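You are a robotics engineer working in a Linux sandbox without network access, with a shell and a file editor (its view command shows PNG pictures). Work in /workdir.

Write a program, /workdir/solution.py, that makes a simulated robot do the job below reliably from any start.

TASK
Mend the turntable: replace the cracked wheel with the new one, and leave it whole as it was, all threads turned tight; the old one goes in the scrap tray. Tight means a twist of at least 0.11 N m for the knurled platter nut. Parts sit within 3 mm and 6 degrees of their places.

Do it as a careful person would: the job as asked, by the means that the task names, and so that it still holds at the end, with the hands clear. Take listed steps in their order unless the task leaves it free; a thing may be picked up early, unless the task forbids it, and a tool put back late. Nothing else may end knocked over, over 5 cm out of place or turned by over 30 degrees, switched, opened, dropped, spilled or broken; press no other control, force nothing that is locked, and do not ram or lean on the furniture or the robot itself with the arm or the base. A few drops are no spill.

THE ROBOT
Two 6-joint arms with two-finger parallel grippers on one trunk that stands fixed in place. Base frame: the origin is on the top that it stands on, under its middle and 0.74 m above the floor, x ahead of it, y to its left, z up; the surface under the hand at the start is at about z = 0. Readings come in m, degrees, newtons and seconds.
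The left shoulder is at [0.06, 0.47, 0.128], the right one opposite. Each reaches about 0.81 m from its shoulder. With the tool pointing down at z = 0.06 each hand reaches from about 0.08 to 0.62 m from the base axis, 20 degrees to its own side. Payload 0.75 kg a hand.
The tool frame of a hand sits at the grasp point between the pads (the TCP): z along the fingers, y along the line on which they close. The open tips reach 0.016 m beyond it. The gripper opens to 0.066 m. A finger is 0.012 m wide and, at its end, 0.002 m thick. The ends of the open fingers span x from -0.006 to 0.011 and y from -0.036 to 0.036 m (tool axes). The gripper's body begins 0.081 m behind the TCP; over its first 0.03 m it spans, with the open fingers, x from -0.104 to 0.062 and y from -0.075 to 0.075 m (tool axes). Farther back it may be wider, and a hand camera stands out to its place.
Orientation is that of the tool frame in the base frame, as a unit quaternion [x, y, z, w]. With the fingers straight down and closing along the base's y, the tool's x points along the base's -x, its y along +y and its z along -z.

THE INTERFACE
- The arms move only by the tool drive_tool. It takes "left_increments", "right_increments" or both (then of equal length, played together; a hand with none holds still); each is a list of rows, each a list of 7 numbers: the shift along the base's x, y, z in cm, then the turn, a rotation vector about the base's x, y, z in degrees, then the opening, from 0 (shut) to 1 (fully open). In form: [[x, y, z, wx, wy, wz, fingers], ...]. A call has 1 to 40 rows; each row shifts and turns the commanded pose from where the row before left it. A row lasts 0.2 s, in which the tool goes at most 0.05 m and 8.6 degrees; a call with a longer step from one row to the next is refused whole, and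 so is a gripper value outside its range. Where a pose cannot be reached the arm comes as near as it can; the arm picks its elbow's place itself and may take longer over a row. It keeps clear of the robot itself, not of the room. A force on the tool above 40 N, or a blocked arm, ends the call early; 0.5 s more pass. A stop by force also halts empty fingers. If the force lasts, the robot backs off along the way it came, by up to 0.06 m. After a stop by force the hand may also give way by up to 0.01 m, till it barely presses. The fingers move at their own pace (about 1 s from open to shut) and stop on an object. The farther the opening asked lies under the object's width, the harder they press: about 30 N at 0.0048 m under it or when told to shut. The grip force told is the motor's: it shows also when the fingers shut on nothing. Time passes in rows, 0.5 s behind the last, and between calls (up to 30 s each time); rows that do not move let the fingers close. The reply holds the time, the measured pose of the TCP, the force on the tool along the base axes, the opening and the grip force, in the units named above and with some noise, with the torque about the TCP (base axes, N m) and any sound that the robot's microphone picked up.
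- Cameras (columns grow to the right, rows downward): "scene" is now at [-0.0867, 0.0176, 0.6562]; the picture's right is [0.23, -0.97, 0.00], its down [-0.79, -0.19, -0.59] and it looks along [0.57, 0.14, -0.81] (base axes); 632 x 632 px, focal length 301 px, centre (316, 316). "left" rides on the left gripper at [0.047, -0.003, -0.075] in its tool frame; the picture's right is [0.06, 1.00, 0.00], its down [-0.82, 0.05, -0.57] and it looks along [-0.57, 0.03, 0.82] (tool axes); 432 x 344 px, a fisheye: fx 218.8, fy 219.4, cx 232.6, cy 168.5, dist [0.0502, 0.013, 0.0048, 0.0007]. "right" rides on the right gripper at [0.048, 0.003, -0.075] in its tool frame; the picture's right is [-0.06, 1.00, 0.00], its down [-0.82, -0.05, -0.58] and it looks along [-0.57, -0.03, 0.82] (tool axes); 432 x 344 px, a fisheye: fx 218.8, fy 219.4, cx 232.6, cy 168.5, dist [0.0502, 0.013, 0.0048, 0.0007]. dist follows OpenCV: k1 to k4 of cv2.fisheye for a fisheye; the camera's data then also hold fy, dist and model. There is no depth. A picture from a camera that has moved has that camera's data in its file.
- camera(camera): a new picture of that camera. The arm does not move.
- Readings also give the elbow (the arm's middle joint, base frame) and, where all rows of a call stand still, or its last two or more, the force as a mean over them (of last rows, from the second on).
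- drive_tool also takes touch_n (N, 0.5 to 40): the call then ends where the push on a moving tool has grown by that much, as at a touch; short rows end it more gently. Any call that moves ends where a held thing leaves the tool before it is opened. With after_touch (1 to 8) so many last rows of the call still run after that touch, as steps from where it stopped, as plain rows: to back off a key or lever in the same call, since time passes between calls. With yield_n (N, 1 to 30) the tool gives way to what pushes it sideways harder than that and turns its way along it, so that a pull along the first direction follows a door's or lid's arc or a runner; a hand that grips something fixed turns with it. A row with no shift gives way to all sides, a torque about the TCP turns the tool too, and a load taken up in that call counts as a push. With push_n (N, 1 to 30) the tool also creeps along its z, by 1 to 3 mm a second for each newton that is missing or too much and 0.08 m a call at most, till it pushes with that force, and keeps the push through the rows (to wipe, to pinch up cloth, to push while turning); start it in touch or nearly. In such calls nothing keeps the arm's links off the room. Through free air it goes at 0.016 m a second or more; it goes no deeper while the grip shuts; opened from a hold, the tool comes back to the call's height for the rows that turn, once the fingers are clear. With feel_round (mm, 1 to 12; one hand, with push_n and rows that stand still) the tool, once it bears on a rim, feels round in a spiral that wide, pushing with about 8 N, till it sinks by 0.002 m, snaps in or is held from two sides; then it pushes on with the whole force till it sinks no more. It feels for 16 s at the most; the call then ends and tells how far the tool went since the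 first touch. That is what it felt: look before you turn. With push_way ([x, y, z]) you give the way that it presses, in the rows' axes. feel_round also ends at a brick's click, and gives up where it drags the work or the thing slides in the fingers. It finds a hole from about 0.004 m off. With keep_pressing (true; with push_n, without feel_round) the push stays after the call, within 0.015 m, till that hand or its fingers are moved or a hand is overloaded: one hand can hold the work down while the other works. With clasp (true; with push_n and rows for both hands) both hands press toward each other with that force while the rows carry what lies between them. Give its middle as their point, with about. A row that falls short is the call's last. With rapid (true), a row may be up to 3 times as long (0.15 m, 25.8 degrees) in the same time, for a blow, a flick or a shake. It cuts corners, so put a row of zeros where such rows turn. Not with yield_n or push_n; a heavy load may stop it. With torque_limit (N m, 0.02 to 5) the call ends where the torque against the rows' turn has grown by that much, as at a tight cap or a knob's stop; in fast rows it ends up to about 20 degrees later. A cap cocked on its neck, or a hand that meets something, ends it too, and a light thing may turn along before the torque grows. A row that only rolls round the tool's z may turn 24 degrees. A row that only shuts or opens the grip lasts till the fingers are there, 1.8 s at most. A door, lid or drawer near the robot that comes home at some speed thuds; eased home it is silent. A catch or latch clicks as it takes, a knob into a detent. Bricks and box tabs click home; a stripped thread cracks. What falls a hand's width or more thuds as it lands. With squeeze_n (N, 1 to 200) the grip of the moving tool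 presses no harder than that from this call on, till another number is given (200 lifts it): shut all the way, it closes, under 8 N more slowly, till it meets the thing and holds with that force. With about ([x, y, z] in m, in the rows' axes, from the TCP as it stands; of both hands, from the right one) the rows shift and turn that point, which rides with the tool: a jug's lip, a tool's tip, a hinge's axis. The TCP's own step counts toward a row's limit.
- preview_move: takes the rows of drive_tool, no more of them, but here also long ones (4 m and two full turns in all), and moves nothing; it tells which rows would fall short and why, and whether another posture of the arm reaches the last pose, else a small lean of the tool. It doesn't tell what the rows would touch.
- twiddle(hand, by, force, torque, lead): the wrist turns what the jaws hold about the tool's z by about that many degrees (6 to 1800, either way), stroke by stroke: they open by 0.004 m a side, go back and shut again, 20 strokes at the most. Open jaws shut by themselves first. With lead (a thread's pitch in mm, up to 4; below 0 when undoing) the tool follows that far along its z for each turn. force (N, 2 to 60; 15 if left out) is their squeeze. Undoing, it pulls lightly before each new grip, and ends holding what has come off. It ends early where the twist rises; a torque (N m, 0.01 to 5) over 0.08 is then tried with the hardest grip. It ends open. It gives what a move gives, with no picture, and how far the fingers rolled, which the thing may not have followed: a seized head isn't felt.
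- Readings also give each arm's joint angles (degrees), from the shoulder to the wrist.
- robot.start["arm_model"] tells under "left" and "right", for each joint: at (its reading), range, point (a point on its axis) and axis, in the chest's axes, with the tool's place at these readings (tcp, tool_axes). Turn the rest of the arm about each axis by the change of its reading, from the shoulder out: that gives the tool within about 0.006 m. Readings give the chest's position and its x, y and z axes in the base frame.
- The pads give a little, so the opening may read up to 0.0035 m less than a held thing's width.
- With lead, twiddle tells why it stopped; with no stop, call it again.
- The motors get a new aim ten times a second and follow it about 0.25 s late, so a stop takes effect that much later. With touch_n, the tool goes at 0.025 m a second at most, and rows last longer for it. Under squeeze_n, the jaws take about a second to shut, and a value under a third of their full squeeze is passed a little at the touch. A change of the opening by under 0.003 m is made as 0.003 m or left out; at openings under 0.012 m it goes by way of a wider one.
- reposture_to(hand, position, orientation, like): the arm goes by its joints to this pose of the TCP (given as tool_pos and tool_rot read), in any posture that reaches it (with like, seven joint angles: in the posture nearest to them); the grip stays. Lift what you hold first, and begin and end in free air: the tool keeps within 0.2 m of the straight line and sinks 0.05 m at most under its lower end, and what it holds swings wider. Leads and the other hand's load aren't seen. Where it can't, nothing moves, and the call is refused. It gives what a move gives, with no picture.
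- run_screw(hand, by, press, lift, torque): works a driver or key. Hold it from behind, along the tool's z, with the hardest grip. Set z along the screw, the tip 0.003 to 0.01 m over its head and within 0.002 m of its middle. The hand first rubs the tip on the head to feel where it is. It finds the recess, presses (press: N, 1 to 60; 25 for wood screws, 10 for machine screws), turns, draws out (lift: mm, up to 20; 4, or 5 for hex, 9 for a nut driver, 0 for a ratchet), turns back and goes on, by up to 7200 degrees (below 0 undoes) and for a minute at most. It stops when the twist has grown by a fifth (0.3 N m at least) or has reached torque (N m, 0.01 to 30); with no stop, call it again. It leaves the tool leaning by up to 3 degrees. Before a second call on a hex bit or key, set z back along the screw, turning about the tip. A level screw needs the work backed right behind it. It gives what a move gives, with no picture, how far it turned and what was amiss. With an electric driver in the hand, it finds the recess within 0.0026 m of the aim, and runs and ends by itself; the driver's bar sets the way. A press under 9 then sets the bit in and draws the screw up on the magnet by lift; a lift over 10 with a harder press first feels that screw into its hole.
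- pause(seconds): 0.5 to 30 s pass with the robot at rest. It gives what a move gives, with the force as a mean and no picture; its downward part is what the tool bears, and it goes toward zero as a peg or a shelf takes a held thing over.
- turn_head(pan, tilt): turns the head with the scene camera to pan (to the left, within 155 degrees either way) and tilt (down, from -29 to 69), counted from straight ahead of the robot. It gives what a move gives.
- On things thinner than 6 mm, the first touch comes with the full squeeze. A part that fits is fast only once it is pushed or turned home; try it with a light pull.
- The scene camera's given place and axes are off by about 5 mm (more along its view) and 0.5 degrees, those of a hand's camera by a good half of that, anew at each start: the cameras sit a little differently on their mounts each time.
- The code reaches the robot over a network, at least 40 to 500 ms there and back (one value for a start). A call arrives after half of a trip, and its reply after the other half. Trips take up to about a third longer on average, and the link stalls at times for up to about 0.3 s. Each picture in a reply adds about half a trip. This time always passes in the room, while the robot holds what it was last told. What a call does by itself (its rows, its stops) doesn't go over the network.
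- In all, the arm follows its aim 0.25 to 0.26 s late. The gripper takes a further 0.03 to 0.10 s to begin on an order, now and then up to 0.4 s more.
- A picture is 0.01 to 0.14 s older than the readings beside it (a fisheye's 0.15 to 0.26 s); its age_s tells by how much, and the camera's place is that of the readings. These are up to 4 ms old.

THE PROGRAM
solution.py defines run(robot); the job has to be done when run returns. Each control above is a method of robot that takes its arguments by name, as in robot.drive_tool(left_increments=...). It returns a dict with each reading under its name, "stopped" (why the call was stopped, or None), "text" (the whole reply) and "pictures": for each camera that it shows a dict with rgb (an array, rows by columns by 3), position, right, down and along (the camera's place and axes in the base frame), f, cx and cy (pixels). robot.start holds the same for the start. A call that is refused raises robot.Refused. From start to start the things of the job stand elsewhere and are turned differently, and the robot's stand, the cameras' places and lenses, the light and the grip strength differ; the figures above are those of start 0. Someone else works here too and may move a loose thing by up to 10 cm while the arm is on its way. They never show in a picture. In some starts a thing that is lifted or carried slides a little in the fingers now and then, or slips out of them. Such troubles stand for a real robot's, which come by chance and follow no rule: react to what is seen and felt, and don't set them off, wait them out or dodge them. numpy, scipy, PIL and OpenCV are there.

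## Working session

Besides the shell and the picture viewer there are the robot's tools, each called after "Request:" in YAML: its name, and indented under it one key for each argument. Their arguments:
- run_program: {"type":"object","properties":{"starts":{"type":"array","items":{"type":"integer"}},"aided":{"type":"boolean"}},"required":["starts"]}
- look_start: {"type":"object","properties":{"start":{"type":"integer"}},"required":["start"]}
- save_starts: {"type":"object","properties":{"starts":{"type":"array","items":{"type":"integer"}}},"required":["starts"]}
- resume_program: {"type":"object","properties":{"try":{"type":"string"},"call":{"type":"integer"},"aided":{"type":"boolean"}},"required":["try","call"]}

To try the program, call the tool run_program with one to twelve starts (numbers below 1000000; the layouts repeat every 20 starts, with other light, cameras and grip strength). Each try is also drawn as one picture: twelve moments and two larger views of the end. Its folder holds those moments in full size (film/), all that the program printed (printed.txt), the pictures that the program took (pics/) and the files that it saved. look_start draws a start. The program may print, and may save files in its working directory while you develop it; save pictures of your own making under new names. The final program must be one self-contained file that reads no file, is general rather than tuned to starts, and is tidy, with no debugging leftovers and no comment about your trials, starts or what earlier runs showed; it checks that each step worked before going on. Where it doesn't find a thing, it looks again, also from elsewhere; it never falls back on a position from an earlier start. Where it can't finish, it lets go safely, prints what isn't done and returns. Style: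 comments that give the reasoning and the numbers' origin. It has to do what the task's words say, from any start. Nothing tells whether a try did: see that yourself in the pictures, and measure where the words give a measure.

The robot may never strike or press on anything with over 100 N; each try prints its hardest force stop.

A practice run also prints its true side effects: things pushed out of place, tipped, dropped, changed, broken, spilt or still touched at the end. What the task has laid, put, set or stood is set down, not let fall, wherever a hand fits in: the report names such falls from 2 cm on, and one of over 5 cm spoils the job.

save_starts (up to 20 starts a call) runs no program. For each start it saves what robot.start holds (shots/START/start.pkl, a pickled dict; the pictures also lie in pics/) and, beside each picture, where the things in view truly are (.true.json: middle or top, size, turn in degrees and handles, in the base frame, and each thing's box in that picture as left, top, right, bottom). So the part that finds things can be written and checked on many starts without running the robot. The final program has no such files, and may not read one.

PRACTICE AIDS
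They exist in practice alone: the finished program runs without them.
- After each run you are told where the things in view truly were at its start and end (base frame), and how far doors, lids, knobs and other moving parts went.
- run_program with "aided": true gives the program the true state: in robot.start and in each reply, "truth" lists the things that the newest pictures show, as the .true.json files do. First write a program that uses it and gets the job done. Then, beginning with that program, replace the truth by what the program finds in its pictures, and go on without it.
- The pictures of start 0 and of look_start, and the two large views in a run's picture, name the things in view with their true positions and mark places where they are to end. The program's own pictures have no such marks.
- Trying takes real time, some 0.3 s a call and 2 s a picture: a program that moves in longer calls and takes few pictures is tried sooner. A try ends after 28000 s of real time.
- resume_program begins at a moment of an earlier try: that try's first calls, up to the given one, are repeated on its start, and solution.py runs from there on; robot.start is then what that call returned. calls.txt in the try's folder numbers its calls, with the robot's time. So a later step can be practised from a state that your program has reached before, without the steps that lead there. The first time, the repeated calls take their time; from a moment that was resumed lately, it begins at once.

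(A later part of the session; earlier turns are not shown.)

```bash
cd /workdir && cat src/a_head.py src/b_vision.py
```

```text
"""Mend the turntable: change its cracked drive wheel for the new one.

The service sheet stacks the parts as wheel, yellow cap, platter, knurled nut. The left hand takes
them off and puts them back. The right hand holds the case down while the cap is pulled, and passes
the wheels to and from the places that the left cannot reach.

The arms' readings are off by millimetres and degrees, so each grasp and fit is aimed by the hand's
own camera: outlines of known size are fitted to the edges in the picture.

Lengths are in metres, angles in degrees, and a pose is a 4 x 4 matrix.
"""
from collections import namedtuple
from contextlib import suppress
from copy import deepcopy
from dataclasses import dataclass

import cv2
import numpy as np
from scipy import ndimage
from scipy.optimize import nnls
from scipy.spatial.transform import Rotation

MM = 0.001
UP, DOWN = np.array([0.0, 0.0, 1.0]), np.array([0.0, 0.0, -1.0])


class Trouble(Exception):
    """A step did not work out."""


# ---------------------------------------------------------------------------------------- geometry

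def norm(v):
    return np.linalg.norm(v, axis=-1)


def unit(v):
    return v / (norm(v)[..., None] + 1e-12)


def wrap(angle):
    return (angle + 180) % 360 - 180


def heading(v):
    return np.degrees(np.arctan2(v[1], v[0]))


def toward(angle):
    return np.array([np.cos(np.radians(angle)), np.sin(np.radians(angle)), 0.0])


def at_height(point, z):
    return np.array([point[0], point[1], z])


def turn(vector):
    return Rotation.from_rotvec(vector, degrees=True).as_matrix()


def turn_vector(matrix):
    return Rotation.from_matrix(matrix).as_rotvec(degrees=True)


def pose(position=(0, 0, 0), axes=np.eye(3)):
    matrix = np.eye(4)
    matrix[:3, :3], matrix[:3, 3] = axes, position
    return matrix


def inverse(matrix):
    return np.linalg.inv(matrix)


def place(matrix, points):
    """Points of a frame, in the frame that its pose is given in."""
    return np.asarray(points) @ matrix[:3, :3].T + matrix[:3, 3]


def pointing(yaw, lean):
    """Tool axes with the fingers down, then swung by lean toward the heading yaw."""
    return turn(yaw * UP) @ turn([0, 180 - lean, 0])


# ------------------------------------------------------------------------------ pictures and edges

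# Each camera's gains are set so that the bare table has this colour. The colour tests below hold
# for pictures balanced in that way.
TABLE_COLOUR = np.array([190.0, 167.0, 132.0])


def ratios(colour):
    """Green as the brightness, red over green, blue over green."""
    green = colour[..., 1] + 1.0
    return green, colour[..., 0] / green, colour[..., 2] / green


def is_red(colour):
    _, red, _ = ratios(colour)
    return (red > 1.4) & (colour[..., 0] > 45)


def is_pale(colour):
    green, red, blue = ratios(colour)
    return (green > 80) & (red < 1.25) & (blue > 0.66)


def is_table(colour):
    green, red, blue = ratios(colour)
    return (green > 105) & (green < 215) & (abs(red - 1.135) < 0.065) & (abs(blue - 0.785) < 0.065)


def is_dark(colour):
    return colour.max(-1) < 70


def is_dim(colour):
    """The black tyre from afar, where it blurs with the brass and the table beside it."""
    return colour[..., 1] < 108


def is_mat(colour):
    green, red, blue = ratios(colour)
    return (green > 22) & (green < 105) & (red < 1.2) & (blue > 0.8)


def is_gold(colour):
    """Brass, or the cap's yellow."""
    green, red, blue = ratios(colour)
    return (green > 40) & (blue < 0.58) & (red > 0.95) & (red < 1.7)


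def is_brown(colour):
    green, red, blue = ratios(colour)
    return (green > 25) & (green < 115) & (red > 1.22) & (red < 1.9) & (blue > 0.58)


def is_grey(colour):
    green, red, blue = ratios(colour)
    return (green > 65) & (red < 1.12) & (blue > 0.87)


def is_not(test):
    return lambda colour: ~test(colour)


# Tests for an edge take the colours just inside and just outside it. Those that compare the two
# hold in shadows too.

def between(inner, outer=None):
    outer = outer or is_not(inner)
    return lambda inside, outside: inner(inside) & outer(outside)


def is_darker(inside, outside):
    return (inside.max(-1) < 0.7 * outside.max(-1)) & (inside[..., 1] < 110)


def is_bluer(inside, outside):
    """Steel against the cream deck: blue over green is about 0.95 against 0.83."""
    return (ratios(inside)[2] > ratios(outside)[2] + 0.05) & is_pale(outside) & (inside[..., 1] > 50)


class Picture:
    """A colour-balanced picture, with its lens and the pose of its camera."""

    def __init__(self, data, gains=1.0):
        self.rgb = (data["rgb"] * gains).astype(np.float32)
        self.focal = np.array([data["f"], data.get("fy", data["f"])])
        self.centre = np.array([data["cx"], data["cy"]])
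        self.fisheye = data.get("dist")
        axes = np.array([data["right"], data["down"], data["along"]], float).T
        self.camera = pose(data["position"], Rotation.from_matrix(axes).as_matrix())
        self.clear = np.ones(self.rgb.shape[:2], np.float32)  # 0 where the view is covered

    def bulge(self, angle):
        return 1 + sum(k * angle ** (2 * i + 2) for i, k in enumerate(self.fisheye))

    def pixels(self, points, camera):
        """Where points show to a camera whose pose is given in the points' frame."""
        seen = (points - camera[:3, 3]) @ camera[:3, :3]
        if self.fisheye is None:
            return seen[..., :2] / np.maximum(seen[..., 2:], MM) * self.focal + self.centre
        angle = np.minimum(np.arctan2(norm(seen[..., :2]), seen[..., 2]), 1.6)
        return unit(seen[..., :2]) * (angle * self.bulge(angle))[..., None] * self.focal + self.centre

    def cover(self, pixels):
        """Mark a polygon as hiding what lies behind it."""
        border = [np.round(pixels).astype(np.int32)]
        cv2.fillPoly(self.clear, border, 0)
        cv2.polylines(self.clear, border, True, 0, 3)

    def sample(self, pixels, image=None):
        image = self.rgb if image is None else image
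        return cv2.remap(image, pixels.astype(np.float32), None, cv2.INTER_LINEAR)

    def from_above(self, points):
        """The colours at a grid of points of the base frame, and which of them are in view."""
        pixels = self.pixels(points, self.camera)
        return self.sample(pixels), self.sample(pixels, self.clear) > 0.99


def grid(low, high, z, step):
    x, y = np.meshgrid(np.arange(low[0], high[0], step), np.arange(low[1], high[1], step), indexing="ij")
    return np.stack([x, y, np.full_like(x, z)], -1)


def colour_gains(picture):
    """Gains that balance a picture in which most of the work area's bright part is bare table."""
    colours, seen = picture.from_above(grid((0.1, -0.55), (0.55, 0.6), 0.0, 0.005))
    colours = colours[seen]
    bright = colours[:, 1] > 0.6 * np.percentile(colours[:, 1], 80)
    return TABLE_COLOUR / np.median(colours[bright], axis=0)


# Points on an edge, with the edge's direction, the way out of the thing, and the edge's test.
Outline = namedtuple("Outline", "points along outward test")


def line(start, end, outward, count, test):
    points = np.linspace(start, end, count)
    along = np.tile(unit(points[-1] - points[0]), (count, 1))
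    return Outline(points, along, np.tile(outward, (count, 1)), test)


def rim(centre, radius, test, eye=None, foot=None):
    """A level circle; or, with eye and foot, the outline of a cylinder that reaches down to foot.

    A cylinder shows its top's edge on the far side and its foot's edge on the near side.
    """
    angles = np.linspace(0, 2 * np.pi, int(np.clip(radius / 0.3 / MM, 36, 120)), endpoint=False)
    outward = np.stack([np.cos(angles), np.sin(angles), 0 * angles], -1)
    points = np.asarray(centre) + radius * outward
    if foot is not None:
        points[np.sum(outward * (eye - points), axis=1) > 0, 2] = foot
    return Outline(points, np.cross(UP, outward), outward, test)


def find_edges(picture, camera, outline, reach):
    """Search up to reach pixels across an outline for the sharpest change between its colours.

    Returns the points that were found, their pixels, the edge's normals there, and how many points
    were in view.
    """
    expected = picture.pixels(outline.points, camera)
    along = unit(picture.pixels(outline.points + 0.1 * MM * outline.along, camera) - expected)
    normal = along[:, ::-1] * [1, -1]
    outward = picture.pixels(outline.points + 0.1 * MM * outline.outward, camera) - expected
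    normal *= np.sign(np.sum(normal * outward, axis=1))[:, None]

    # Half-pixel steps; the colours are judged 2 pixels to either side, clear of the edge's blur.
    side = 4
    steps = np.arange(-2 * reach - side, 2 * reach + side + 1) / 2
    across = expected[:, None] + steps[None, :, None] * normal[:, None]
    colours = np.mean([picture.sample(across + k * along[:, None]) for k in (-1, 0, 1)], axis=0)
    clear = picture.sample(across, picture.clear) > 0.99
    slope = norm(ndimage.gaussian_filter1d(colours, 1.4, axis=1, order=1))
    before, here, after = (slope[:, side + k:len(steps) - side + k] for k in (-1, 0, 1))
    score = here * ((here >= before) & (here >= after) & clear[:, :-2 * side] & clear[:, 2 * side:]
                    & outline.test(colours[:, :-2 * side], colours[:, 2 * side:]))
    best = np.arange(len(expected)), score.argmax(axis=1)
    peak = 0.5 * (before - after)[best] / np.minimum((before - 2 * here + after)[best], -1e-6)
    pixels = expected + (steps[best[1] + side] + peak / 2)[:, None] * normal
    found = score[best] > 4  # grain stays under 2 grey levels a step
    return outline.points[found], pixels[found], normal[found], int(clear[:, len(steps) // 2].sum())


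# The camera's pose in the thing's frame; how many points lie on edges; their share of those in view.
Fit = namedtuple("Fit", "camera points share")


def fit_outlines(views, camera, spread, reaches, pivot=(0, 0, 0)):
    """Shift and turn a thing until its outlines lie on the edges in one or more pictures.

    views: pairs of a picture and a function that gives the outlines for the eye's position.
    camera: the first guess of the camera's pose in the thing's frame.
    spread: how far off that guess may be, in shifts along and turns about the axes at the pivot.
    reaches: the narrowing widths of the search, in pixels.
    """
    spread = np.asarray(spread, float)

    def moved(x):
        axes = turn(x[3:] * spread[3:])
        return pose(pivot - axes @ pivot + x[:3] * spread[:3], axes) @ camera

    def misses(x):
        guess = moved(x)
        return np.concatenate([np.sum((picture.pixels(points, guess) - pixels) * normals, axis=1)
                               for picture, points, pixels, normals in edges])

    x = np.zeros(6)
    for reach in reaches:
        edges, in_view, guess = [], 0, moved(x)
        for picture, outlines in views:
            *found, counts = zip(*(find_edges(picture, guess, o, reach) for o in outlines(guess[:3, 3])))
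            edges.append((picture, *map(np.concatenate, found)))
            in_view += sum(counts)
        for scale in (reach / 2, reach / 4, reach / 6):
            miss = misses(x)
            slopes = np.stack([(misses(x + step) - miss) / 1e-3 for step in 1e-3 * np.eye(6)], -1)
            # Cauchy weights drop stray edges. Neighbours err alike, so each counts as if good to 0.6 px.
            weighted = slopes.T / (max(scale, 0.6) ** 2 * (1 + (miss / scale) ** 2))
            x = x - np.linalg.solve(weighted @ slopes + np.eye(6), weighted @ miss + x)
    good = int(np.sum(abs(misses(x)) < 0.8))
    return Fit(moved(x), good, good / max(in_view, 1))
```

```bash
cd /workdir && cat src/c_things.py
```

```text
# -------------------------------------------------------------------------------------- the things

# The turntable's sizes are measured from close pictures of it. The case's frame has its origin on
# the table under the case's middle, and x toward the tone arm.
CASE_HALF = np.array([0.130, 0.100])
DECK_HALF = np.array([0.122, 0.0917])
DECK_Z = 0.058
TONE_ARM_X, TONE_ARM_Z = 0.089, 0.091  # where the tone arm's strip of the deck begins, and its top
SPINDLE_TIP_Z = 0.114
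SPINDLE, PIN = np.array([-0.0264, 0.0001, 0.0]), np.array([-0.0637, -0.0471, 0.0])
MOTOR, MOTOR_RADIUS = np.array([-0.0720, -0.0258, DECK_Z]), 0.00885  # the black ring round its shaft
COLLAR, COLLAR_RADIUS = np.array([-0.0269, 0.0003, 0.0791]), 0.0089  # the step on which the platter rests
MAT_RADIUS, MAT_Z, HUB_RADIUS = 0.0815, 0.024, 0.019  # in the platter's frame
PITCH, THREAD_TURNS = 0.001, 6  # of the nut's thread
TRAY_HALF, TRAY_FLOOR_Z, TRAY_RIM_Z = np.array([0.060, 0.045]), 0.004, 0.022


@dataclass(eq=False)
class Part:
    """One of the round parts. Its frame has its origin under its middle."""

    name: str
    radius: float
    height: float
    seat: np.ndarray  # its place in the case's frame
    depth: float  # how far it slides down its pin to get there
    width: float  # what the fingers span on it
    tips: float  # how far above its underside the fingertips take it
    bands: list  # rings of colour seen from above: inner radius, outer radius and test
    outlines: object  # gives its edges for a position of the eye


def on_axis(z):
    return np.array([0.0, 0.0, z])


def nut_outlines(eye):
    # Rounded edges pull each outline in a little from the part's full size.
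    return [rim(on_axis(0.0138), 0.0113, between(is_gold), eye, 0.0)]


def cap_outlines(eye):
    return [rim(on_axis(0.0087), 0.00675, between(is_gold), eye, 0.0)]


def platter_outlines(eye):
    return [rim(on_axis(MAT_Z), MAT_RADIUS, between(is_mat, is_pale)),
            rim(on_axis(0.043), HUB_RADIUS, between(is_pale, is_mat), eye, MAT_Z - MM)]


def wheel_outlines(is_disc):
    def disc_edge(inside, outside):
        return is_disc(inside) & is_darker(outside, inside)

    return lambda eye: [rim(on_axis(0.0068), 0.020, is_darker, eye, 0.0002), rim(on_axis(0.0071), 0.0157, disc_edge)]


NUT = Part("nut", 0.012, 0.014, SPINDLE + on_axis(0.1056), 0.0085, 0.024, 0.0045,
           [(0, 0.009, is_gold), (0.017, 0.022, is_not(is_gold))], nut_outlines)
PLATTER = Part("platter", 0.086, 0.043, SPINDLE + on_axis(0.062), 0.052, 0.038, 0.026,
               [(0.035, 0.070, is_mat), (0, 0.018, is_not(is_dark)), (0.095, 0.11, is_not(is_mat))],
               platter_outlines)
CAP = Part("cap", 0.007, 0.010, PIN + on_axis(0.069), 0.006, 0.014, 0.0025,
           [(0, 0.005, is_gold), (0.011, 0.015, is_not(is_gold))], cap_outlines)
OLD_WHEEL = Part("cracked wheel", 0.020, 0.008, PIN + on_axis(0.061), 0.014, 0.040, 0.002,
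                 [(0.008, 0.013, is_grey), (0.0165, 0.0195, is_dim), (0.025, 0.03, is_not(is_brown))],
                 wheel_outlines(is_not(is_gold)))
NEW_WHEEL = Part("new wheel", 0.020, 0.008, OLD_WHEEL.seat, 0.014, 0.040, 0.002,
                 [(0.004, 0.012, is_gold), (0.0165, 0.0195, is_dim), (0.025, 0.03, is_pale)],
                 wheel_outlines(is_gold))


def rectangle(half, z, test):
    """A level rectangle's sides, short of its rounded corners, with a point every 3 mm."""
    outlines = []
    for k, outward in enumerate(([1, 0, 0], [0, 1, 0], [-1, 0, 0], [0, -1, 0])):
        middle, reach = np.array(outward) * half[k % 2] + on_axis(z), half[1 - k % 2] - 0.012
        along = reach * np.cross(UP, outward)
        outlines.append(line(middle - along, middle + along, outward, int(2 * reach / 0.003), test))
    return outlines


def deck_outlines(eye):
    return rectangle(DECK_HALF, DECK_Z, between(is_pale, is_red))


def case_outlines(top):
    """The deck's edge, the seated part on top if there is one, and what shows with the platter off."""
    def outlines(eye):
        found = deck_outlines(eye)
        if top is not None:
            found += [o._replace(points=o.points + top.seat) for o in top.outlines(eye - top.seat)]
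        if top is not PLATTER:
            found += [rim(MOTOR, MOTOR_RADIUS, between(is_dark, is_pale)), rim(COLLAR, COLLAR_RADIUS, is_bluer)]
        return found

    return outlines


def tray_outlines(eye):
    return rectangle(TRAY_HALF, TRAY_RIM_Z, between(is_red))


# ------------------------------------------------------------------------------ finding the things

WORK_LOW, WORK_HIGH = np.array([-0.05, -0.60]), np.array([0.70, 0.75])  # a little beyond the arms' reach


def mean_under(kernel, values, seen):
    """The mean of the values in view under a kernel; it counts less if over half is out of view."""
    kernel = kernel.astype(np.float32) / kernel.sum()
    total, share = (cv2.filter2D(v.astype(np.float32), -1, kernel, borderType=cv2.BORDER_CONSTANT)
                    for v in (values * seen, seen))
    return total / np.maximum(share, 0.5)


def find_case(picture, before=None):
    """The case's pose from a picture of the scene, or None.

    The red rim looks the same turned half round: the pose before tells which end is which, or else
    the platter does.
    """
    step = 0.003
    points = grid(WORK_LOW, WORK_HIGH, DECK_Z, step)
    colours, seen = picture.from_above(points)
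    redness = np.clip(ratios(colours)[1] - 1.2, 0, 0.4) * (colours[..., 0] > 45)
    patch = grid((-55 * step,) * 2, (55.5 * step,) * 2, 0.0, step)
    best, case = 0.0, None
    for yaw in range(0, 180, 3):
        beyond = (abs(patch @ turn(yaw * UP))[..., :2] - DECK_HALF).max(-1)
        score = (mean_under((beyond > 0) & (beyond < 0.008), redness, seen)
                 - mean_under((beyond > -0.016) & (beyond < -0.004), redness, seen))
        if score.max() > best:
            best = score.max()
            case = pose(at_height(points.reshape(-1, 3)[score.argmax()], 0), turn(yaw * UP))
    if best < 0.1:  # a rim that is all in view scores about 0.3
        return None
    ends = [case, case @ pose(axes=turn(180 * UP))]
    if before is None:
        mat = rim(PLATTER.seat + on_axis(MAT_Z), 0.065, None).points[None]
        case = max(ends, key=lambda end: is_mat(picture.from_above(place(end, mat))[0]).sum())
    else:
        case = max(ends, key=lambda end: end[:3, 0] @ before[:3, 0])
    fit = fit_outlines([(picture, deck_outlines)], inverse(case) @ picture.camera,
                       (0.01, 0.01, 1e-5, 0.01, 0.01, 3), (4, 2))
    return upright(picture.camera @ inverse(fit.camera)) if fit.points >= 60 else None


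def upright(thing):
    return pose(at_height(thing[:3, 3], 0), turn(heading(thing[:3, 0]) * UP))


def beyond_box(points, thing, half):
    """How far points lie outside a thing's rectangular footprint; below 0 inside."""
    over = abs(place(inverse(thing), points)[..., :2]) - half
    return norm(np.maximum(over, 0)) + np.minimum(over.max(-1), 0)


def behind_case(points, eye, case):
    """Which of the points the case hides from an eye."""
    hidden = np.zeros(points.shape[:-1], bool)
    for z in (0.0, 0.03, 0.06, 0.09):
        on_way = points + (eye - points) * np.maximum(z - points[..., 2:], 0) / (eye[2] - points[..., 2:])
        hidden |= beyond_box(on_way, case, CASE_HALF - (0.02 if z > DECK_Z + 0.01 else 0)) < 0.008
    return hidden


def find_tray(picture, case):
    """The tray's pose: a red patch of its size that is not part of the case. Or None."""
    step = 0.002
    points = grid(WORK_LOW, WORK_HIGH, TRAY_RIM_Z, step)
    colours, seen = picture.from_above(points)
    red = is_red(colours) & (ratios(colours)[1] > 1.8) & seen & ~behind_case(points, picture.camera[:3, 3], case)
    labels, count = ndimage.label(ndimage.binary_opening(red, iterations=2))
    for label in range(1, count + 1):
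        patch = points[labels == label][:, :2].astype(np.float32)
        middle, sides, yaw = cv2.minAreaRect(patch)
        # The near wall shows below the rim and adds up to 2 cm.
        if len(patch) * step ** 2 > 0.005 and np.all(abs(np.sort(sides)[::-1] - 2 * TRAY_HALF - 0.005) < 0.022):
            return pose(at_height(middle, 0), turn((yaw + 90 * (sides[1] > sides[0])) * UP))
    return None


def candidates(picture, part, z, low, high, step):
    """Places at height z where a part seems to stand, each with its score from 0.45 to 1."""
    points = grid(low, high, z + min(part.height * 0.7, MAT_Z), step)
    colours, seen = picture.from_above(points)
    size = int(np.ceil(max(outer for _, outer, _ in part.bands) / step))
    radii = norm(grid((-size,) * 2, (size + 1,) * 2, 0, 1)) * step
    score = np.min([mean_under((radii >= inner) & (radii <= outer), test(colours), seen)
                    for inner, outer, test in part.bands], axis=0)
    labels, count = ndimage.label(score > 0.45)
    patches = (labels == label for label in range(1, count + 1))
    return [(at_height(np.average(points[patch], 0, score[patch] - 0.45), z), score[patch].max())
            for patch in patches]


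def fit_part(picture, part, guess, spread, reaches):
    """A part's pose, fitted from a guess in the frame of the picture's camera pose. Or None."""
    fit = fit_outlines([(picture, part.outlines)], inverse(guess) @ picture.camera, spread, reaches,
                       on_axis(part.height / 2))
    # The near half of an outline may be lost in the hand's shadow.
    return picture.camera @ inverse(fit.camera) if fit.share > 0.42 and fit.points >= 11 else None


def find_lie(picture, part, spot):
    """How a nut or a cap lies near a spot: its place, and the way that its closed end points.

    A level way may be that of either end. The silhouettes are compared by how far they extend in
    each direction; the right one misses by under half a pixel, the wrong ones by a pixel or more.
    """
    labels = ndimage.label(ndimage.binary_fill_holes(is_gold(picture.rgb)))[0]
    middle = picture.pixels(spot + on_axis(part.height / 2), picture.camera)
    label = ndimage.map_coordinates(labels, middle[::-1, None], order=0)[0]
    if not label:
        return spot, UP
    ways = rim(on_axis(0), 1, None).points[:, :2].T
    patch = (np.argwhere(labels == label)[:, ::-1] @ ways).max(axis=0)
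    body = np.concatenate([rim(on_axis(z * part.height / 2), part.radius, None).points for z in (-1, 1)])

    def match(axes, height):
        here, along_x, along_y = (
            (picture.pixels(place(pose(spot + [x, y, height], axes), body), picture.camera) @ ways).max(axis=0)
            for x, y in ((0, 0), (MM, 0), (0, MM)))
        # Free are its place, and a pixel or so that the blur takes off all round.
        slopes = np.stack([along_x - here, along_y - here, np.ones_like(here)], -1)
        x, y, blur = solution = np.linalg.lstsq(slopes, patch - here, rcond=None)[0]
        miss = np.std(patch - here - slopes @ solution) + max(abs(blur + 1) - 1.5, 0)
        return miss, spot + MM * np.array([x, y, 0]), axes[:, 2]

    standing = match(np.eye(3), part.height / 2)
    lying = min((match(turn(yaw * UP) @ turn([0, 90, 0]), part.radius) for yaw in range(0, 180, 5)),
                key=lambda found: found[0])
    if lying[0] < min(0.6 * standing[0], 0.8):
        return lying[1:]
    # The open end's hole is less than half as bright as the face round it.
    rings = np.array([rim(standing[1] + on_axis(part.height), radius, None).points for radius in (MM, 5.5 * MM)])
    hole, face = np.median(picture.from_above(rings)[0][..., 1], axis=1)
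    return spot, (DOWN if hole < 0.7 * face else UP)
```

```bash
cd /workdir && cat src/d_arm.py
```

```text
# ---------------------------------------------------------------------------------------- the arms

FULL_OPENING = 0.066
TIPS = 0.016  # how far the fingertips reach beyond the tool's point
STILL = np.zeros(6)

# One finger's outline as the hand's camera sees it, in tool axes with y counted from the pad: the
# pad's edge, the tip and the back. Each has its two ends, the way out and a number of points.
FINGER_EDGES = [((-0.0040, 0.0005, 0.011), (-0.0241, 0.0060, -0.043), (0, -1, 0), 30),
                ((-0.0014, 0.0, 0.016), (0.0051, 0.0, 0.016), (0, 0, 1), 5),
                ((0.0084, 0.0037, 0.012), (0.0151, 0.0190, -0.023), (1, 0, 0), 20)]
FINGER_COVER = MM * np.array([(-32, 8, -60), (-24, 6, -43), (-3, 0, 16), (8, 0, 16), (8, 2, 16),
                              (15, 19, -23), (24, 24, -28), (26, 60, -40), (0, 90, -70)])


def on_fingers(points, width):
    """A finger's points on both fingers at an opening."""
    return [(np.asarray(points) + [0, width / 2, 0]) * [1, side, 1] for side in (1, -1)]


def finger_outlines(width):
    outlines = [line(*ends, way, count, between(is_dark))
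                for start, end, outward, count in FINGER_EDGES
                for ends, way in zip(on_fingers([start, end], width), on_fingers(outward, 0))]
    return lambda eye: outlines


class Chain:
    """An arm's six joints, from the model that the robot gives."""

    JOINTS = [0, 1, 3, 4, 5, 6]  # the model's third joint is fixed

    def __init__(self, model, chest):
        self.rest = np.array(model["at"])[self.JOINTS]
        self.points = np.array(model["point"])[self.JOINTS] + chest
        self.axes = unit(np.array(model["axis"])[self.JOINTS])
        tool_axes = Rotation.from_matrix(np.transpose(model["tool_axes"])).as_matrix()
        self.tool = pose(np.array(model["tcp"]) + chest, tool_axes)

    def forward(self, angles):
        """The tool's pose, and its shift and turn for a degree of each joint."""
        links = [np.eye(4)]
        for point, spin in zip(self.points, turn(self.axes * (angles - self.rest)[:, None])):
            links.append(links[-1] @ pose(point - spin @ point, spin))
        tool = links[-1] @ self.tool
        axes = np.array([link[:3, :3] @ axis for link, axis in zip(links, self.axes)])
        levers = tool[:3, 3] - [place(link, point) for link, point in zip(links, self.points)]
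        return tool, np.hstack([np.radians(np.cross(axes, levers)), axes]).T

    def solve(self, target, angles):
        """The joint angles near the given ones that put the tool at a pose."""
        for _ in range(30):
            tool, rates = self.forward(angles)
            step = np.linalg.solve(rates, difference(target, tool))
            angles = angles + step / max(1, abs(step).max() / 15)
            if abs(step).max() < 0.02:
                return angles
        raise Trouble("a pose is out of the arm's reach")


def difference(target, tool):
    """The shift and the turn, about the base's axes, from one pose to another."""
    return np.r_[target[:3, 3] - tool[:3, 3], turn_vector(target[:3, :3] @ tool[:3, :3].T)]


class Hand:
    """One arm with its gripper and camera.

    Its joints stick, and their gears have play. Both are taken up by ending every approach with
    each joint turning the same way; a pose then repeats within a millimetre.
    """

    FRICTION = np.array([0.15, 0.6, 0.35, 0.25, 0.22, 0.1])  # how far each joint trails its aim
    STIFFNESS = np.array([2.6, 3.5, 3.5, 0.9, 0.9, 0.06])  # N m for a degree
    # The ways that shoulder, elbow and wrist turn as the tool sinks; the two joints that swing it
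    # sideways work against each other.
    INWARD = np.array([1, 1, 1, -1, -1, 0])
    LEAD = 1.8  # degrees of run-up, more than the gears' play
    STRETCH = 0.595  # shoulder to wrist, with the elbow still bent by 22 degrees
    WRIST = 0.200  # wrist to tool
    EASY_REACH = 0.56  # with the fingers straight down and the arm not yet near its full stretch

    def __init__(self, robot, side):
        self.robot, self.side = robot, side
        self.chain = Chain(robot.start["arm_model"][side], np.array(robot.start["chest position"]))
        self.shoulder = self.chain.points[1]
        # True joint angles less the readings: about a degree at shoulder and elbow, more at the wrist.
        self.offsets = np.zeros(6)
        self.doubt = np.diag(np.square([0.01, 0.5, 0.5, 2.5, 2.0, 2.5]))
        self.shift = np.zeros(3)  # the error in position that the offsets left at the last look
        self.way = np.ones(6)  # the way each joint last turned
        self.opening, self.lean = 1.0, 0.0
        self.sounds = ""  # what the microphone has picked up during this hand's moves
        self.gains = self.mount = None
        self.held = self.hold = None  # the part in the fingers, and its pose in the tool's frame
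        self.read(robot.start)
        self.aim = self.as_read  # the robot's commanded pose
        self.yaw = heading(-self.tool[:3, 0])
        self.settle()

    def read(self, reply):
        self.reply = reply
        self.sounds += reply.get("heard", "")
        self.width = reply[self.side + "_grip_width"]
        self.force = np.array(reply[self.side + "_force"])
        self.torque = np.array(reply[self.side + "_torque"])
        self.as_read = pose(reply[self.side + "_tool_pos"],
                            Rotation.from_quat(reply[self.side + "_tool_rot"]).as_matrix())
        # The tool's pose is read more finely than the joint angles are.
        self.angles = self.chain.solve(self.as_read, np.array(reply[self.side + "_joint angles"])[Chain.JOINTS])

    def settle(self):
        """Take the arm's place as its goal: what the aim lies beyond that and the friction is sag."""
        self.goal = self.angles
        self.sag = self.chain.solve(self.aim, self.angles) - self.angles - self.way * self.FRICTION

    def tool_at(self, angles):
        return pose(self.shift) @ self.chain.forward(angles + self.offsets)[0]

    def angles_for(self, tool, near):
        return self.chain.solve(pose(-self.shift) @ tool, near + self.offsets) - self.offsets

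    @property
    def tool(self):
        """Where the tool truly is, as far as that is known."""
        return self.tool_at(self.angles)

    @property
    def position(self):
        return self.tool[:3, 3]

    @property
    def roll(self):
        """The wrist's angle, anticlockwise from above."""
        return self.angles[5] * np.sign(self.chain.forward(self.angles)[1][5, 5])

    def azimuth(self, position):
        return heading(position - self.shoulder)

    def reach(self, position):
        return norm((position - self.shift - self.shoulder)[..., :2])

    def lean_for(self, position):
        """How far the fingers must swing out, away from the shoulder, to reach a position."""
        out = np.array([self.reach(position), (position - self.shift - self.shoulder)[2]])
        for lean in np.arange(0, 60, 0.25):
            back = self.WRIST * np.array([np.sin(np.radians(lean)), -np.cos(np.radians(lean))])
            if norm(out - back) <= self.STRETCH:
                return lean
        return 90.0

    def stance(self, position, yaw, lean=0.0):
        """The tool's pose, with the fingers swung by lean toward yaw and at least as far out as the reach needs."""
        out = toward(self.azimuth(position))
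        swing = max(self.lean_for(position) - max(lean * toward(yaw) @ out, 0), 0)
        return pose(position, turn(swing * np.cross(out, UP)) @ pointing(yaw, lean))

    # ---- seeing

    def calibrate(self):
        """Find the camera's true place on the hand from the outlines of the fingers."""
        views = []
        for width in (0.026, 0.046, FULL_OPENING):
            self.open(width)
            data = self.robot.camera(camera=self.side)["pictures"][self.side]
            self.gains = colour_gains(Picture(data))
            views.append((Picture(data, self.gains), finger_outlines(self.width)))
        given = inverse(self.as_read) @ views[-1][0].camera
        fit = fit_outlines(views, given, (0.003,) * 3 + (0.4,) * 3, (28, 14, 8, 4, 2, 2), given[:3, 3])
        if fit.share < 0.5:
            raise Trouble(f"the {self.side} camera does not show the fingers clearly")
        self.mount = fit.camera

    def look(self):
        picture = Picture(self.robot.camera(camera=self.side)["pictures"][self.side], self.gains)
        picture.camera = self.tool @ self.mount
        for corners in on_fingers(FINGER_COVER, self.width):
            border = np.linspace(corners, np.roll(corners, -1, axis=0), 6, axis=1).reshape(-1, 3)
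            picture.cover(picture.pixels(border, self.mount))
        return picture

    def learn(self, seen):
        """Correct the joint offsets by the tool's height and axes as seen against the case.

        It is a Kalman step. Gear play leaves 2 mm and 0.3 degrees of tilt that offsets cannot
        explain, and the case's heading is known within a degree.
        """
        tool, rates = self.chain.forward(self.angles + self.offsets)
        miss, rates = difference(seen, tool)[2:], rates[2:]
        self.doubt = self.doubt + np.diag(np.square([0, 0.03, 0.03, 0.15, 0.15, 0.5]))
        noise = np.diag(np.square([0.002, 0.3, 0.3, 1.0]))
        gain = self.doubt @ rates.T @ np.linalg.inv(rates @ self.doubt @ rates.T + noise)
        self.offsets = self.offsets + gain @ miss
        self.doubt = self.doubt - gain @ rates @ self.doubt

    # ---- moving

    def play(self, rows, **options):
        """Send rows of shifts and turns, and keep track of the aim."""
        for first in range(0, len(rows), 40):
            batch = np.array(rows[first:first + 40], float)
            increments = [[*row, self.opening] for row in (batch * [100, 100, 100, 1, 1, 1]).tolist()]
            self.read(self.robot.drive_tool(**{self.side + "_increments": increments}, **options))
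            for row in batch:
                self.aim = pose(self.aim[:3, 3] + row[:3], turn(row[3:]) @ self.aim[:3, :3])
            feeling = "feel_round" in options
            if self.reply["stopped"] or feeling:  # the robot has taken the measured pose as its aim
                self.aim = self.as_read
                self.settle()
            if self.held and self.width < self.held.width / 2:
                part, self.held = self.held, None
                raise Trouble(f"the {part.name} has slipped out of the fingers")
            if self.reply["stopped"] and not feeling:
                raise Trouble(self.reply["stopped"])

    def anchor(self):
        """Make the aim exactly known: at the start and after a stop it is so only within a degree."""
        self.read(self.robot.reposture_to(hand=self.side, position=self.aim[:3, 3].tolist(),
                                          orientation=Rotation.from_matrix(self.aim[:3, :3]).as_quat().tolist(),
                                          like=self.reply[self.side + "_joint angles"]))
        self.settle()

    def drive(self, path, touching=False):
        """Run through joint angles, one row each, aiming ahead of each joint by its friction.

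        In free air what the arm falls short by is sag. When touching, it is the strain that
        presses, and the next move starts by taking it off.
        """
        aim, rows = self.aim, []
        for angles in path:
            ahead = (angles - self.goal) * self.way
            self.way = np.where(ahead < -0.25, -self.way, self.way)
            self.goal = np.where((ahead > 0) | (ahead < -0.25), angles, self.goal)
            before, aim = aim, self.chain.forward(self.goal + self.way * self.FRICTION + self.sag)[0]
            step = difference(aim, before)
            count = int(max(norm(step[:3]) / 0.048, norm(step[3:]) / 8.4)) + 1
            rows += [step / count] * count
        self.play(rows + [STILL])
        if not touching:
            self.settle()

    def path(self, *stops, speed=0.15):
        """Joint angles along straight lines through stops of position, yaw and lean, eased at each."""
        angles, path = self.goal, []
        here = self.tool_at(angles)[:3, 3]
        roll, lean = wrap(self.yaw - self.azimuth(here)), self.lean
        for position, self.yaw, self.lean in stops:
            # The wrist's roll is counted from the arm's own heading, so it never passes its end stops.
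            new_roll = wrap(self.yaw - self.azimuth(position))
            sweep = wrap(self.azimuth(position) - self.azimuth(here))
            swing = abs(new_roll - roll) + abs(self.lean - lean) + abs(sweep)
            count = int(1.5 * max(norm(position - here) / (0.2 * speed), swing / 8)) + 2
            for t in np.linspace(0, 1, count + 1)[1:]:
                t = t * t * (3 - 2 * t)
                point = here + t * (position - here)
                yaw = self.azimuth(point) + roll + t * (new_roll - roll)
                angles = self.angles_for(self.stance(point, yaw, lean + t * (self.lean - lean)), angles)
                path.append(angles)
            here, roll, lean = position, new_roll, self.lean
        return path

    def go(self, *stops, speed=0.15):
        self.drive(self.path(*stops, speed=speed))

    def rise(self, height, speed=0.05):
        self.go((self.position + height * UP, self.yaw, self.lean), speed=speed)

    def arrive(self, *stops, speed=0.15):
        """Go through stops, to the last by a run-up from 2 cm above, which takes up friction and play."""
        position, yaw, lean = stops[-1]
        for way in (stops[:-1], ()):
            path = self.path(*way, (position + 0.02 * UP, yaw, lean), speed=speed)
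            angles = self.angles_for(self.stance(position, yaw, lean), path[-1])
            # It stops a little short, so that what is left can be done without turning a joint back.
            self.drive(path + [angles - self.INWARD * short for short in (self.LEAD + 0.4, 1.3, 0.7, 0.4)])
            # If that would end too low, the run-up is made again: the sag here is known by now.
            if self.tool_at(self.step_toward(position))[2, 3] > position[2] - 0.003:
                break
        self.creep(position)

    def step_toward(self, position):
        """The joint angles that come nearest to a position without turning any joint back."""
        wanted = self.angles_for(self.stance(position, self.yaw, self.lean), self.goal) - self.goal
        if self.lean:  # the joints' ways inward hold for an upright hand alone
            return self.goal + wanted
        # A millimetre sideways counts as much as 2 mm of height or 2.5 degrees of tilt.
        rates = self.chain.forward(self.goal)[1][:5] * np.array([1000, 1000, 500, 0.4, 0.4])[:, None]
        return self.goal + self.INWARD * nnls(rates * self.INWARD, rates @ wanted)[0]

    def creep(self, position, within=0.0012):
        """Make the last small or downward way to a position, by the readings, at 3 cm a second.

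        Steps sideways cost height; they are cut short 1.5 mm under the position.
        """
        for _ in range(5):
            miss, angles = position - self.position, self.step_toward(position)
            drop = self.position[2] - self.tool_at(angles)[2, 3]
            angles = self.goal + (angles - self.goal) * np.clip((0.0015 - miss[2]) / max(drop, 1e-6), 0, 1)
            if (norm(miss[:2]) < within and miss[2] > -0.001) or abs(angles - self.goal).max() < 0.04:
                return
            self.drive(np.linspace(self.goal, angles, int(norm(miss) / 0.006) + 2)[1:], touching=True)
            # Friction alone reads up to 6 N. Fingertips that touch down 3 mm early are low enough.
            if self.force[2] > 7 and self.position[2] < position[2] + 0.003:
                return self.relax()
            if self.force[2] > 12:
                raise Trouble(f"the {self.side} hand has met something on its way down")
            self.settle()

    def press(self, position, force=5.0, step=0.002):
        """Sink toward a position in steps. Returns whether something pushed back with that force."""
        free = np.clip(self.force[2], 0, 5)  # the friction shows as a push from below
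        for z in np.arange(self.tool_at(self.goal)[2, 3] - step, position[2] - step, -step):
            self.drive([self.step_toward(at_height(position, z))], touching=True)
            if self.force[2] - free > force:
                return True
        self.settle()
        return False

    def strain(self, force):
        """Bring the force's reading up to 8 N nearer to a push straight down (below 0: a pull).

        The arm is far stiffer along its length than across, so each joint is given its share of the torque.
        """
        missing, before = force * UP - self.force, self.angles
        missing *= min(0.6, 8 / norm(missing))
        torques = -missing @ np.degrees(self.chain.forward(before)[1][:3])
        aim = self.chain.forward(self.chain.solve(self.aim, before) + torques / self.STIFFNESS)[0]
        self.play([difference(aim, self.aim) / 2] * 2 + [STILL] * 2)
        self.way = np.where(abs(self.angles - before) > 0.15, np.sign(self.angles - before), self.way)

    def bear_down(self, force):
        """Press down with a force; the friction adds 4 N to its reading."""
        for _ in range(15):
            if self.force[2] > force + 4:
                return
            # Near its full stretch the arm's friction can swell the reading to the robot's limit,
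            # which ends the push; it is then built up anew.
            with suppress(Trouble):
                self.strain(force + 6)
        raise Trouble(f"the {self.side} hand finds nothing to press on")

    def pull(self, force):
        """Pull up with a force at most. Returns whether the hand came free; it then rises 12 mm."""
        start = self.position
        for _ in range(12):
            at_limit = self.force[2] < -force - 5  # going up, the friction reads as 5 N
            if at_limit:
                self.play([STILL] * 8)  # a push fit can take a moment to give
            else:
                self.strain(-force - 7)
            if self.position[2] > start[2] + 0.005:
                self.settle()
                self.go((start + 0.012 * UP, self.yaw, self.lean), speed=0.03)
                return True
            if at_limit:
                break
        self.relax()
        return False

    def feel(self, width, force):
        """Let the robot feel round for the hole in a spiral, and push what it holds down it."""
        self.play([STILL] * 2, push_n=force, feel_round=width / MM)

    def relax(self):
        """Take the strain off: the aim goes to the middle of each joint's friction."""
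        aim = self.chain.forward(self.angles + self.sag)[0]
        self.play([difference(aim, self.aim) / 3] * 3)
        self.goal = self.angles

    def roll_by(self, angle):
        """Turn the wrist alone, 24 degrees a row at most: about the aim's own axis no other joint moves."""
        count = int(abs(angle) / 24) + 1
        self.play([np.r_[0, 0, 0, -self.aim[:3, 2] * angle / count]] * count)
        self.goal = np.r_[self.goal[:5], self.angles[5]]
        self.yaw = heading(-self.tool[:3, 0])

    def roll_to(self, angle):
        self.roll_by(angle - self.roll)

    def open(self, width):
        """Open to a width, which lets go of what is held; 0 shuts with the full squeeze."""
        self.opening, self.held = float(min(width / FULL_OPENING, 1.0)), None
        self.play([STILL])
```

```bash
cd /workdir && cat src/e_bench.py
```

```text
# ---------------------------------------------------------------------------------- what is where

MAP_STEP = 0.005
# The hand's bulk from the robot's description, in tool axes: the camera, the corners of the rail,
# and the box on the far side, which grows wider farther back.
HAND_BODY = MM * np.array([(62, 0, -68), (30, 75, -81), (30, -75, -81), (-30, 75, -81), (-30, -75, -81),
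                           (-104, 25, -85), (-104, -25, -85), (-135, 25, -130), (-135, -25, -130)])
FINGER_FLANK = MM * np.array([(-3, 2, 16), (8, 2, 16), (15, 19, -23), (-17, 19, -23), (24, 40, -50), (-26, 40, -50)])
ROOM = 0.016  # the fingers open by this much more than a part is wide


class Bench:
    """The case, the tray and the parts on the table, and the room between them."""

    def __init__(self, picture, case):
        """Map the bare table and what stands tall, from a picture of the scene."""
        self.case, self.tray = case, find_tray(picture, case)
        self.seated = [OLD_WHEEL, CAP, PLATTER, NUT]
        self.loose = {}  # where the parts stand that are neither seated, held nor lost
        self.tumbled = {}  # the way that a nut's or cap's closed end points, if that is not up
        points = grid(WORK_LOW, WORK_HIGH, 0.0, MAP_STEP)
        colours, seen = picture.from_above(points)
        taken = ndimage.binary_opening(~(is_table(colours) & seen), np.ones((2, 2)))
        hidden = behind_case(points, picture.camera[:3, 3], case)
        self.bare = ndimage.distance_transform_edt(np.pad(~(taken | hidden), 1))[1:-1, 1:-1] * MAP_STEP
        if self.tray is not None:
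            taken &= beyond_box(points, self.tray, TRAY_HALF) > 0.03
        # What the case hides is taken to be like the nearest place in view.
        taken = taken[tuple(ndimage.distance_transform_edt(hidden, return_indices=True)[1])]
        taken = ndimage.binary_closing(taken, iterations=2)
        # Whatever else is wider than a wheel is the leaflet, the robot or the table's end.
        tall = ndimage.binary_opening(taken, np.ones((11, 11))) & (beyond_box(points, case, CASE_HALF) > 0.02)
        self.tall = ndimage.distance_transform_edt(~tall) * MAP_STEP

    @staticmethod
    def on_map(values, points):
        cells = (np.atleast_2d(points)[..., :2] - WORK_LOW) / MAP_STEP
        return ndimage.map_coordinates(values, np.moveaxis(cells, -1, 0), order=1, mode="nearest")

    def seat(self, part):
        return place(self.case, part.seat)

    def spot(self, part):
        """Where a part stands, or None."""
        return self.seat(part) if part in self.seated else self.loose.get(part)

    def forget(self, part):
        self.loose.pop(part, None)
        self.seated = [other for other in self.seated if other is not part]

    def on_pin(self, point, part):
        """Whether a point is at a part's pin, as nearly as a look from afar can tell."""
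        return norm((point - self.seat(part))[:2]) < 0.012

    def level(self, point, part):
        """The height of what would carry a part at a point."""
        if self.on_pin(point, part):
            return part.seat[2]
        for other in (PLATTER, OLD_WHEEL, NEW_WHEEL):
            spot = self.spot(other)
            if spot is not None and other.radius > part.radius and norm((point - spot)[:2]) < other.radius:
                return spot[2] + min(other.height, MAT_Z)
        if beyond_box(point, self.case, CASE_HALF) < 0:
            return DECK_Z
        return TRAY_FLOOR_Z if self.tray is not None and beyond_box(point, self.tray, TRAY_HALF) < 0 else 0.0

    def hints(self, picture, part, low, high, step):
        """Places where a picture seems to show a part standing on something, with their scores."""
        platter, eye, found = self.spot(PLATTER), picture.camera[:3, 3], []
        # Nut, cap and new wheel are much alike in colour, and the leaflet has drawings of them all.
        others = [self.spot(other) for other in (NUT, CAP, NEW_WHEEL)
                  if other is not part and part is not PLATTER and self.spot(other) is not None]
        for z in [0.0, DECK_Z, part.seat[2]] + ([] if platter is None else [platter[2] + MAT_Z]):
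            for spot, score in candidates(picture, part, z, low, high, step):
                spot = at_height(spot, self.level(spot, part))
                if (abs(spot[2] - z) < 0.005 and self.on_map(self.tall, spot)[0] > 0.01
                        and all(norm(spot - other) > 0.007 + part.radius for other in others)
                        and (z > 0 or not behind_case(spot + 0.02 * UP, eye, self.case))):
                    found.append((spot, score))
        return found

    def obstacles(self, points, but=None):
        """For each low thing on the table, the points' level distance from it and its top's height."""
        strip = (CASE_HALF[0] - 0.015 - TONE_ARM_X) / 2
        tone_arm = self.case @ pose([TONE_ARM_X + strip, 0, 0])
        things = [(beyond_box(points, self.case, CASE_HALF), DECK_Z),
                  (beyond_box(points, tone_arm, [strip, DECK_HALF[1]]), TONE_ARM_Z)]
        posts = [(self.seat(PLATTER), 0.005, SPINDLE_TIP_Z), (self.seat(PLATTER), COLLAR_RADIUS, COLLAR[2]),
                 (place(self.case, MOTOR), 0.003, CAP.seat[2])]
        if self.tray is not None:
            things.append((abs(beyond_box(points, self.tray, TRAY_HALF)), TRAY_RIM_Z))
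        for part in (NUT, PLATTER, CAP, OLD_WHEEL, NEW_WHEEL):
            spot = self.spot(part)
            if spot is not None and part is not but:
                posts += [(spot, part.width / 2, spot[2] + part.height),
                          (spot, part.radius, spot[2] + min(part.height, MAT_Z))]
        return things + [(norm((points - spot)[..., :2]) - radius, top) for spot, radius, top in posts]

    def free_spot(self, part, hands, near, side=0):
        """A bare place on the table or the deck for a part, in easy reach of the hands and with room for them.

        With a side, 1 or -1, there is also room to lean the hand, rolled a quarter turn to that side.
        """
        points = grid(WORK_LOW, WORK_HIGH, 0.0, MAP_STEP)
        on_deck = beyond_box(points, self.case, DECK_HALF) < -part.radius - 0.015
        points[on_deck, 2] = DECK_Z
        lack = np.maximum(part.radius + 0.02 - self.bare, part.radius + 0.09 - self.tall)
        lack[on_deck] = 0.08 - norm((points - self.seat(CAP))[on_deck, :2])  # the work at the pin needs room
        for distance, top in self.obstacles(points, but=part):
            # The fingers widen by about half of their height.
            need = part.radius + 0.025 + 0.5 * (top - points[..., 2])
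            lack = np.maximum(lack, np.where(top > points[..., 2], need - distance, 0))
        if side:
            # The camera then comes down to 2 cm behind the fingers, and the box to 4 cm ahead of them.
            ahead = side * unit(np.cross(UP, points - hands[0].shoulder))
            for body, above in ((points - 0.09 * ahead, 0.015), (points + 0.15 * ahead, 0.03)):
                lack = np.maximum(lack, 0.10 - self.on_map(self.tall, body))
                for distance, top in self.obstacles(body, but=part):
                    lack = np.maximum(lack, np.where(top > points[..., 2] + above, 0.08 - distance, 0))
        if self.tray is not None:
            lack[beyond_box(points, self.tray, TRAY_HALF) < 0] = 1
        cost = norm((points - near)[..., :2]) + 10 * np.maximum(lack, 0)
        cost += 3 * np.maximum(0.14 - points[..., 0], 0)  # what slips near the table's edge may roll off
        for hand in hands:
            reach = hand.reach(points)
            cost += np.interp(reach, [0, 0.24, 0.50, hand.EASY_REACH - 0.01, 1], [2.4, 0, 0, 0.1, 5])
        return points.reshape(-1, 3)[cost.argmin()]

    def best_yaw(self, hand, part, position):
        """The yaw that leaves the hand most room round a part, with the wrist rolled least."""
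        bulk = np.concatenate([HAND_BODY] + on_fingers(FINGER_FLANK, part.width + ROOM))
        lean = hand.lean_for(position)

        def merit(roll):
            points = place(hand.stance(position, hand.azimuth(position) + roll), bulk)
            gaps = [np.maximum(distance, points[:, 2] - top) for distance, top in self.obstacles(points, but=part)
                    if top > position[2] - TIPS]
            # The leaflet leans back by a third of its height; its foot is mapped within 2 cm.
            gap = np.min(gaps + [self.on_map(self.tall, points) + np.minimum(points[:, 2] / 3 - 0.04, 0)])
            uneven = part.width * np.sin(np.radians(lean)) * abs(np.sin(np.radians(roll)))
            return min(gap, 0.02) - 2 * uneven - abs(roll) * 2e-5

        return hand.azimuth(position) + max(range(-150, 151, 10), key=merit)
```

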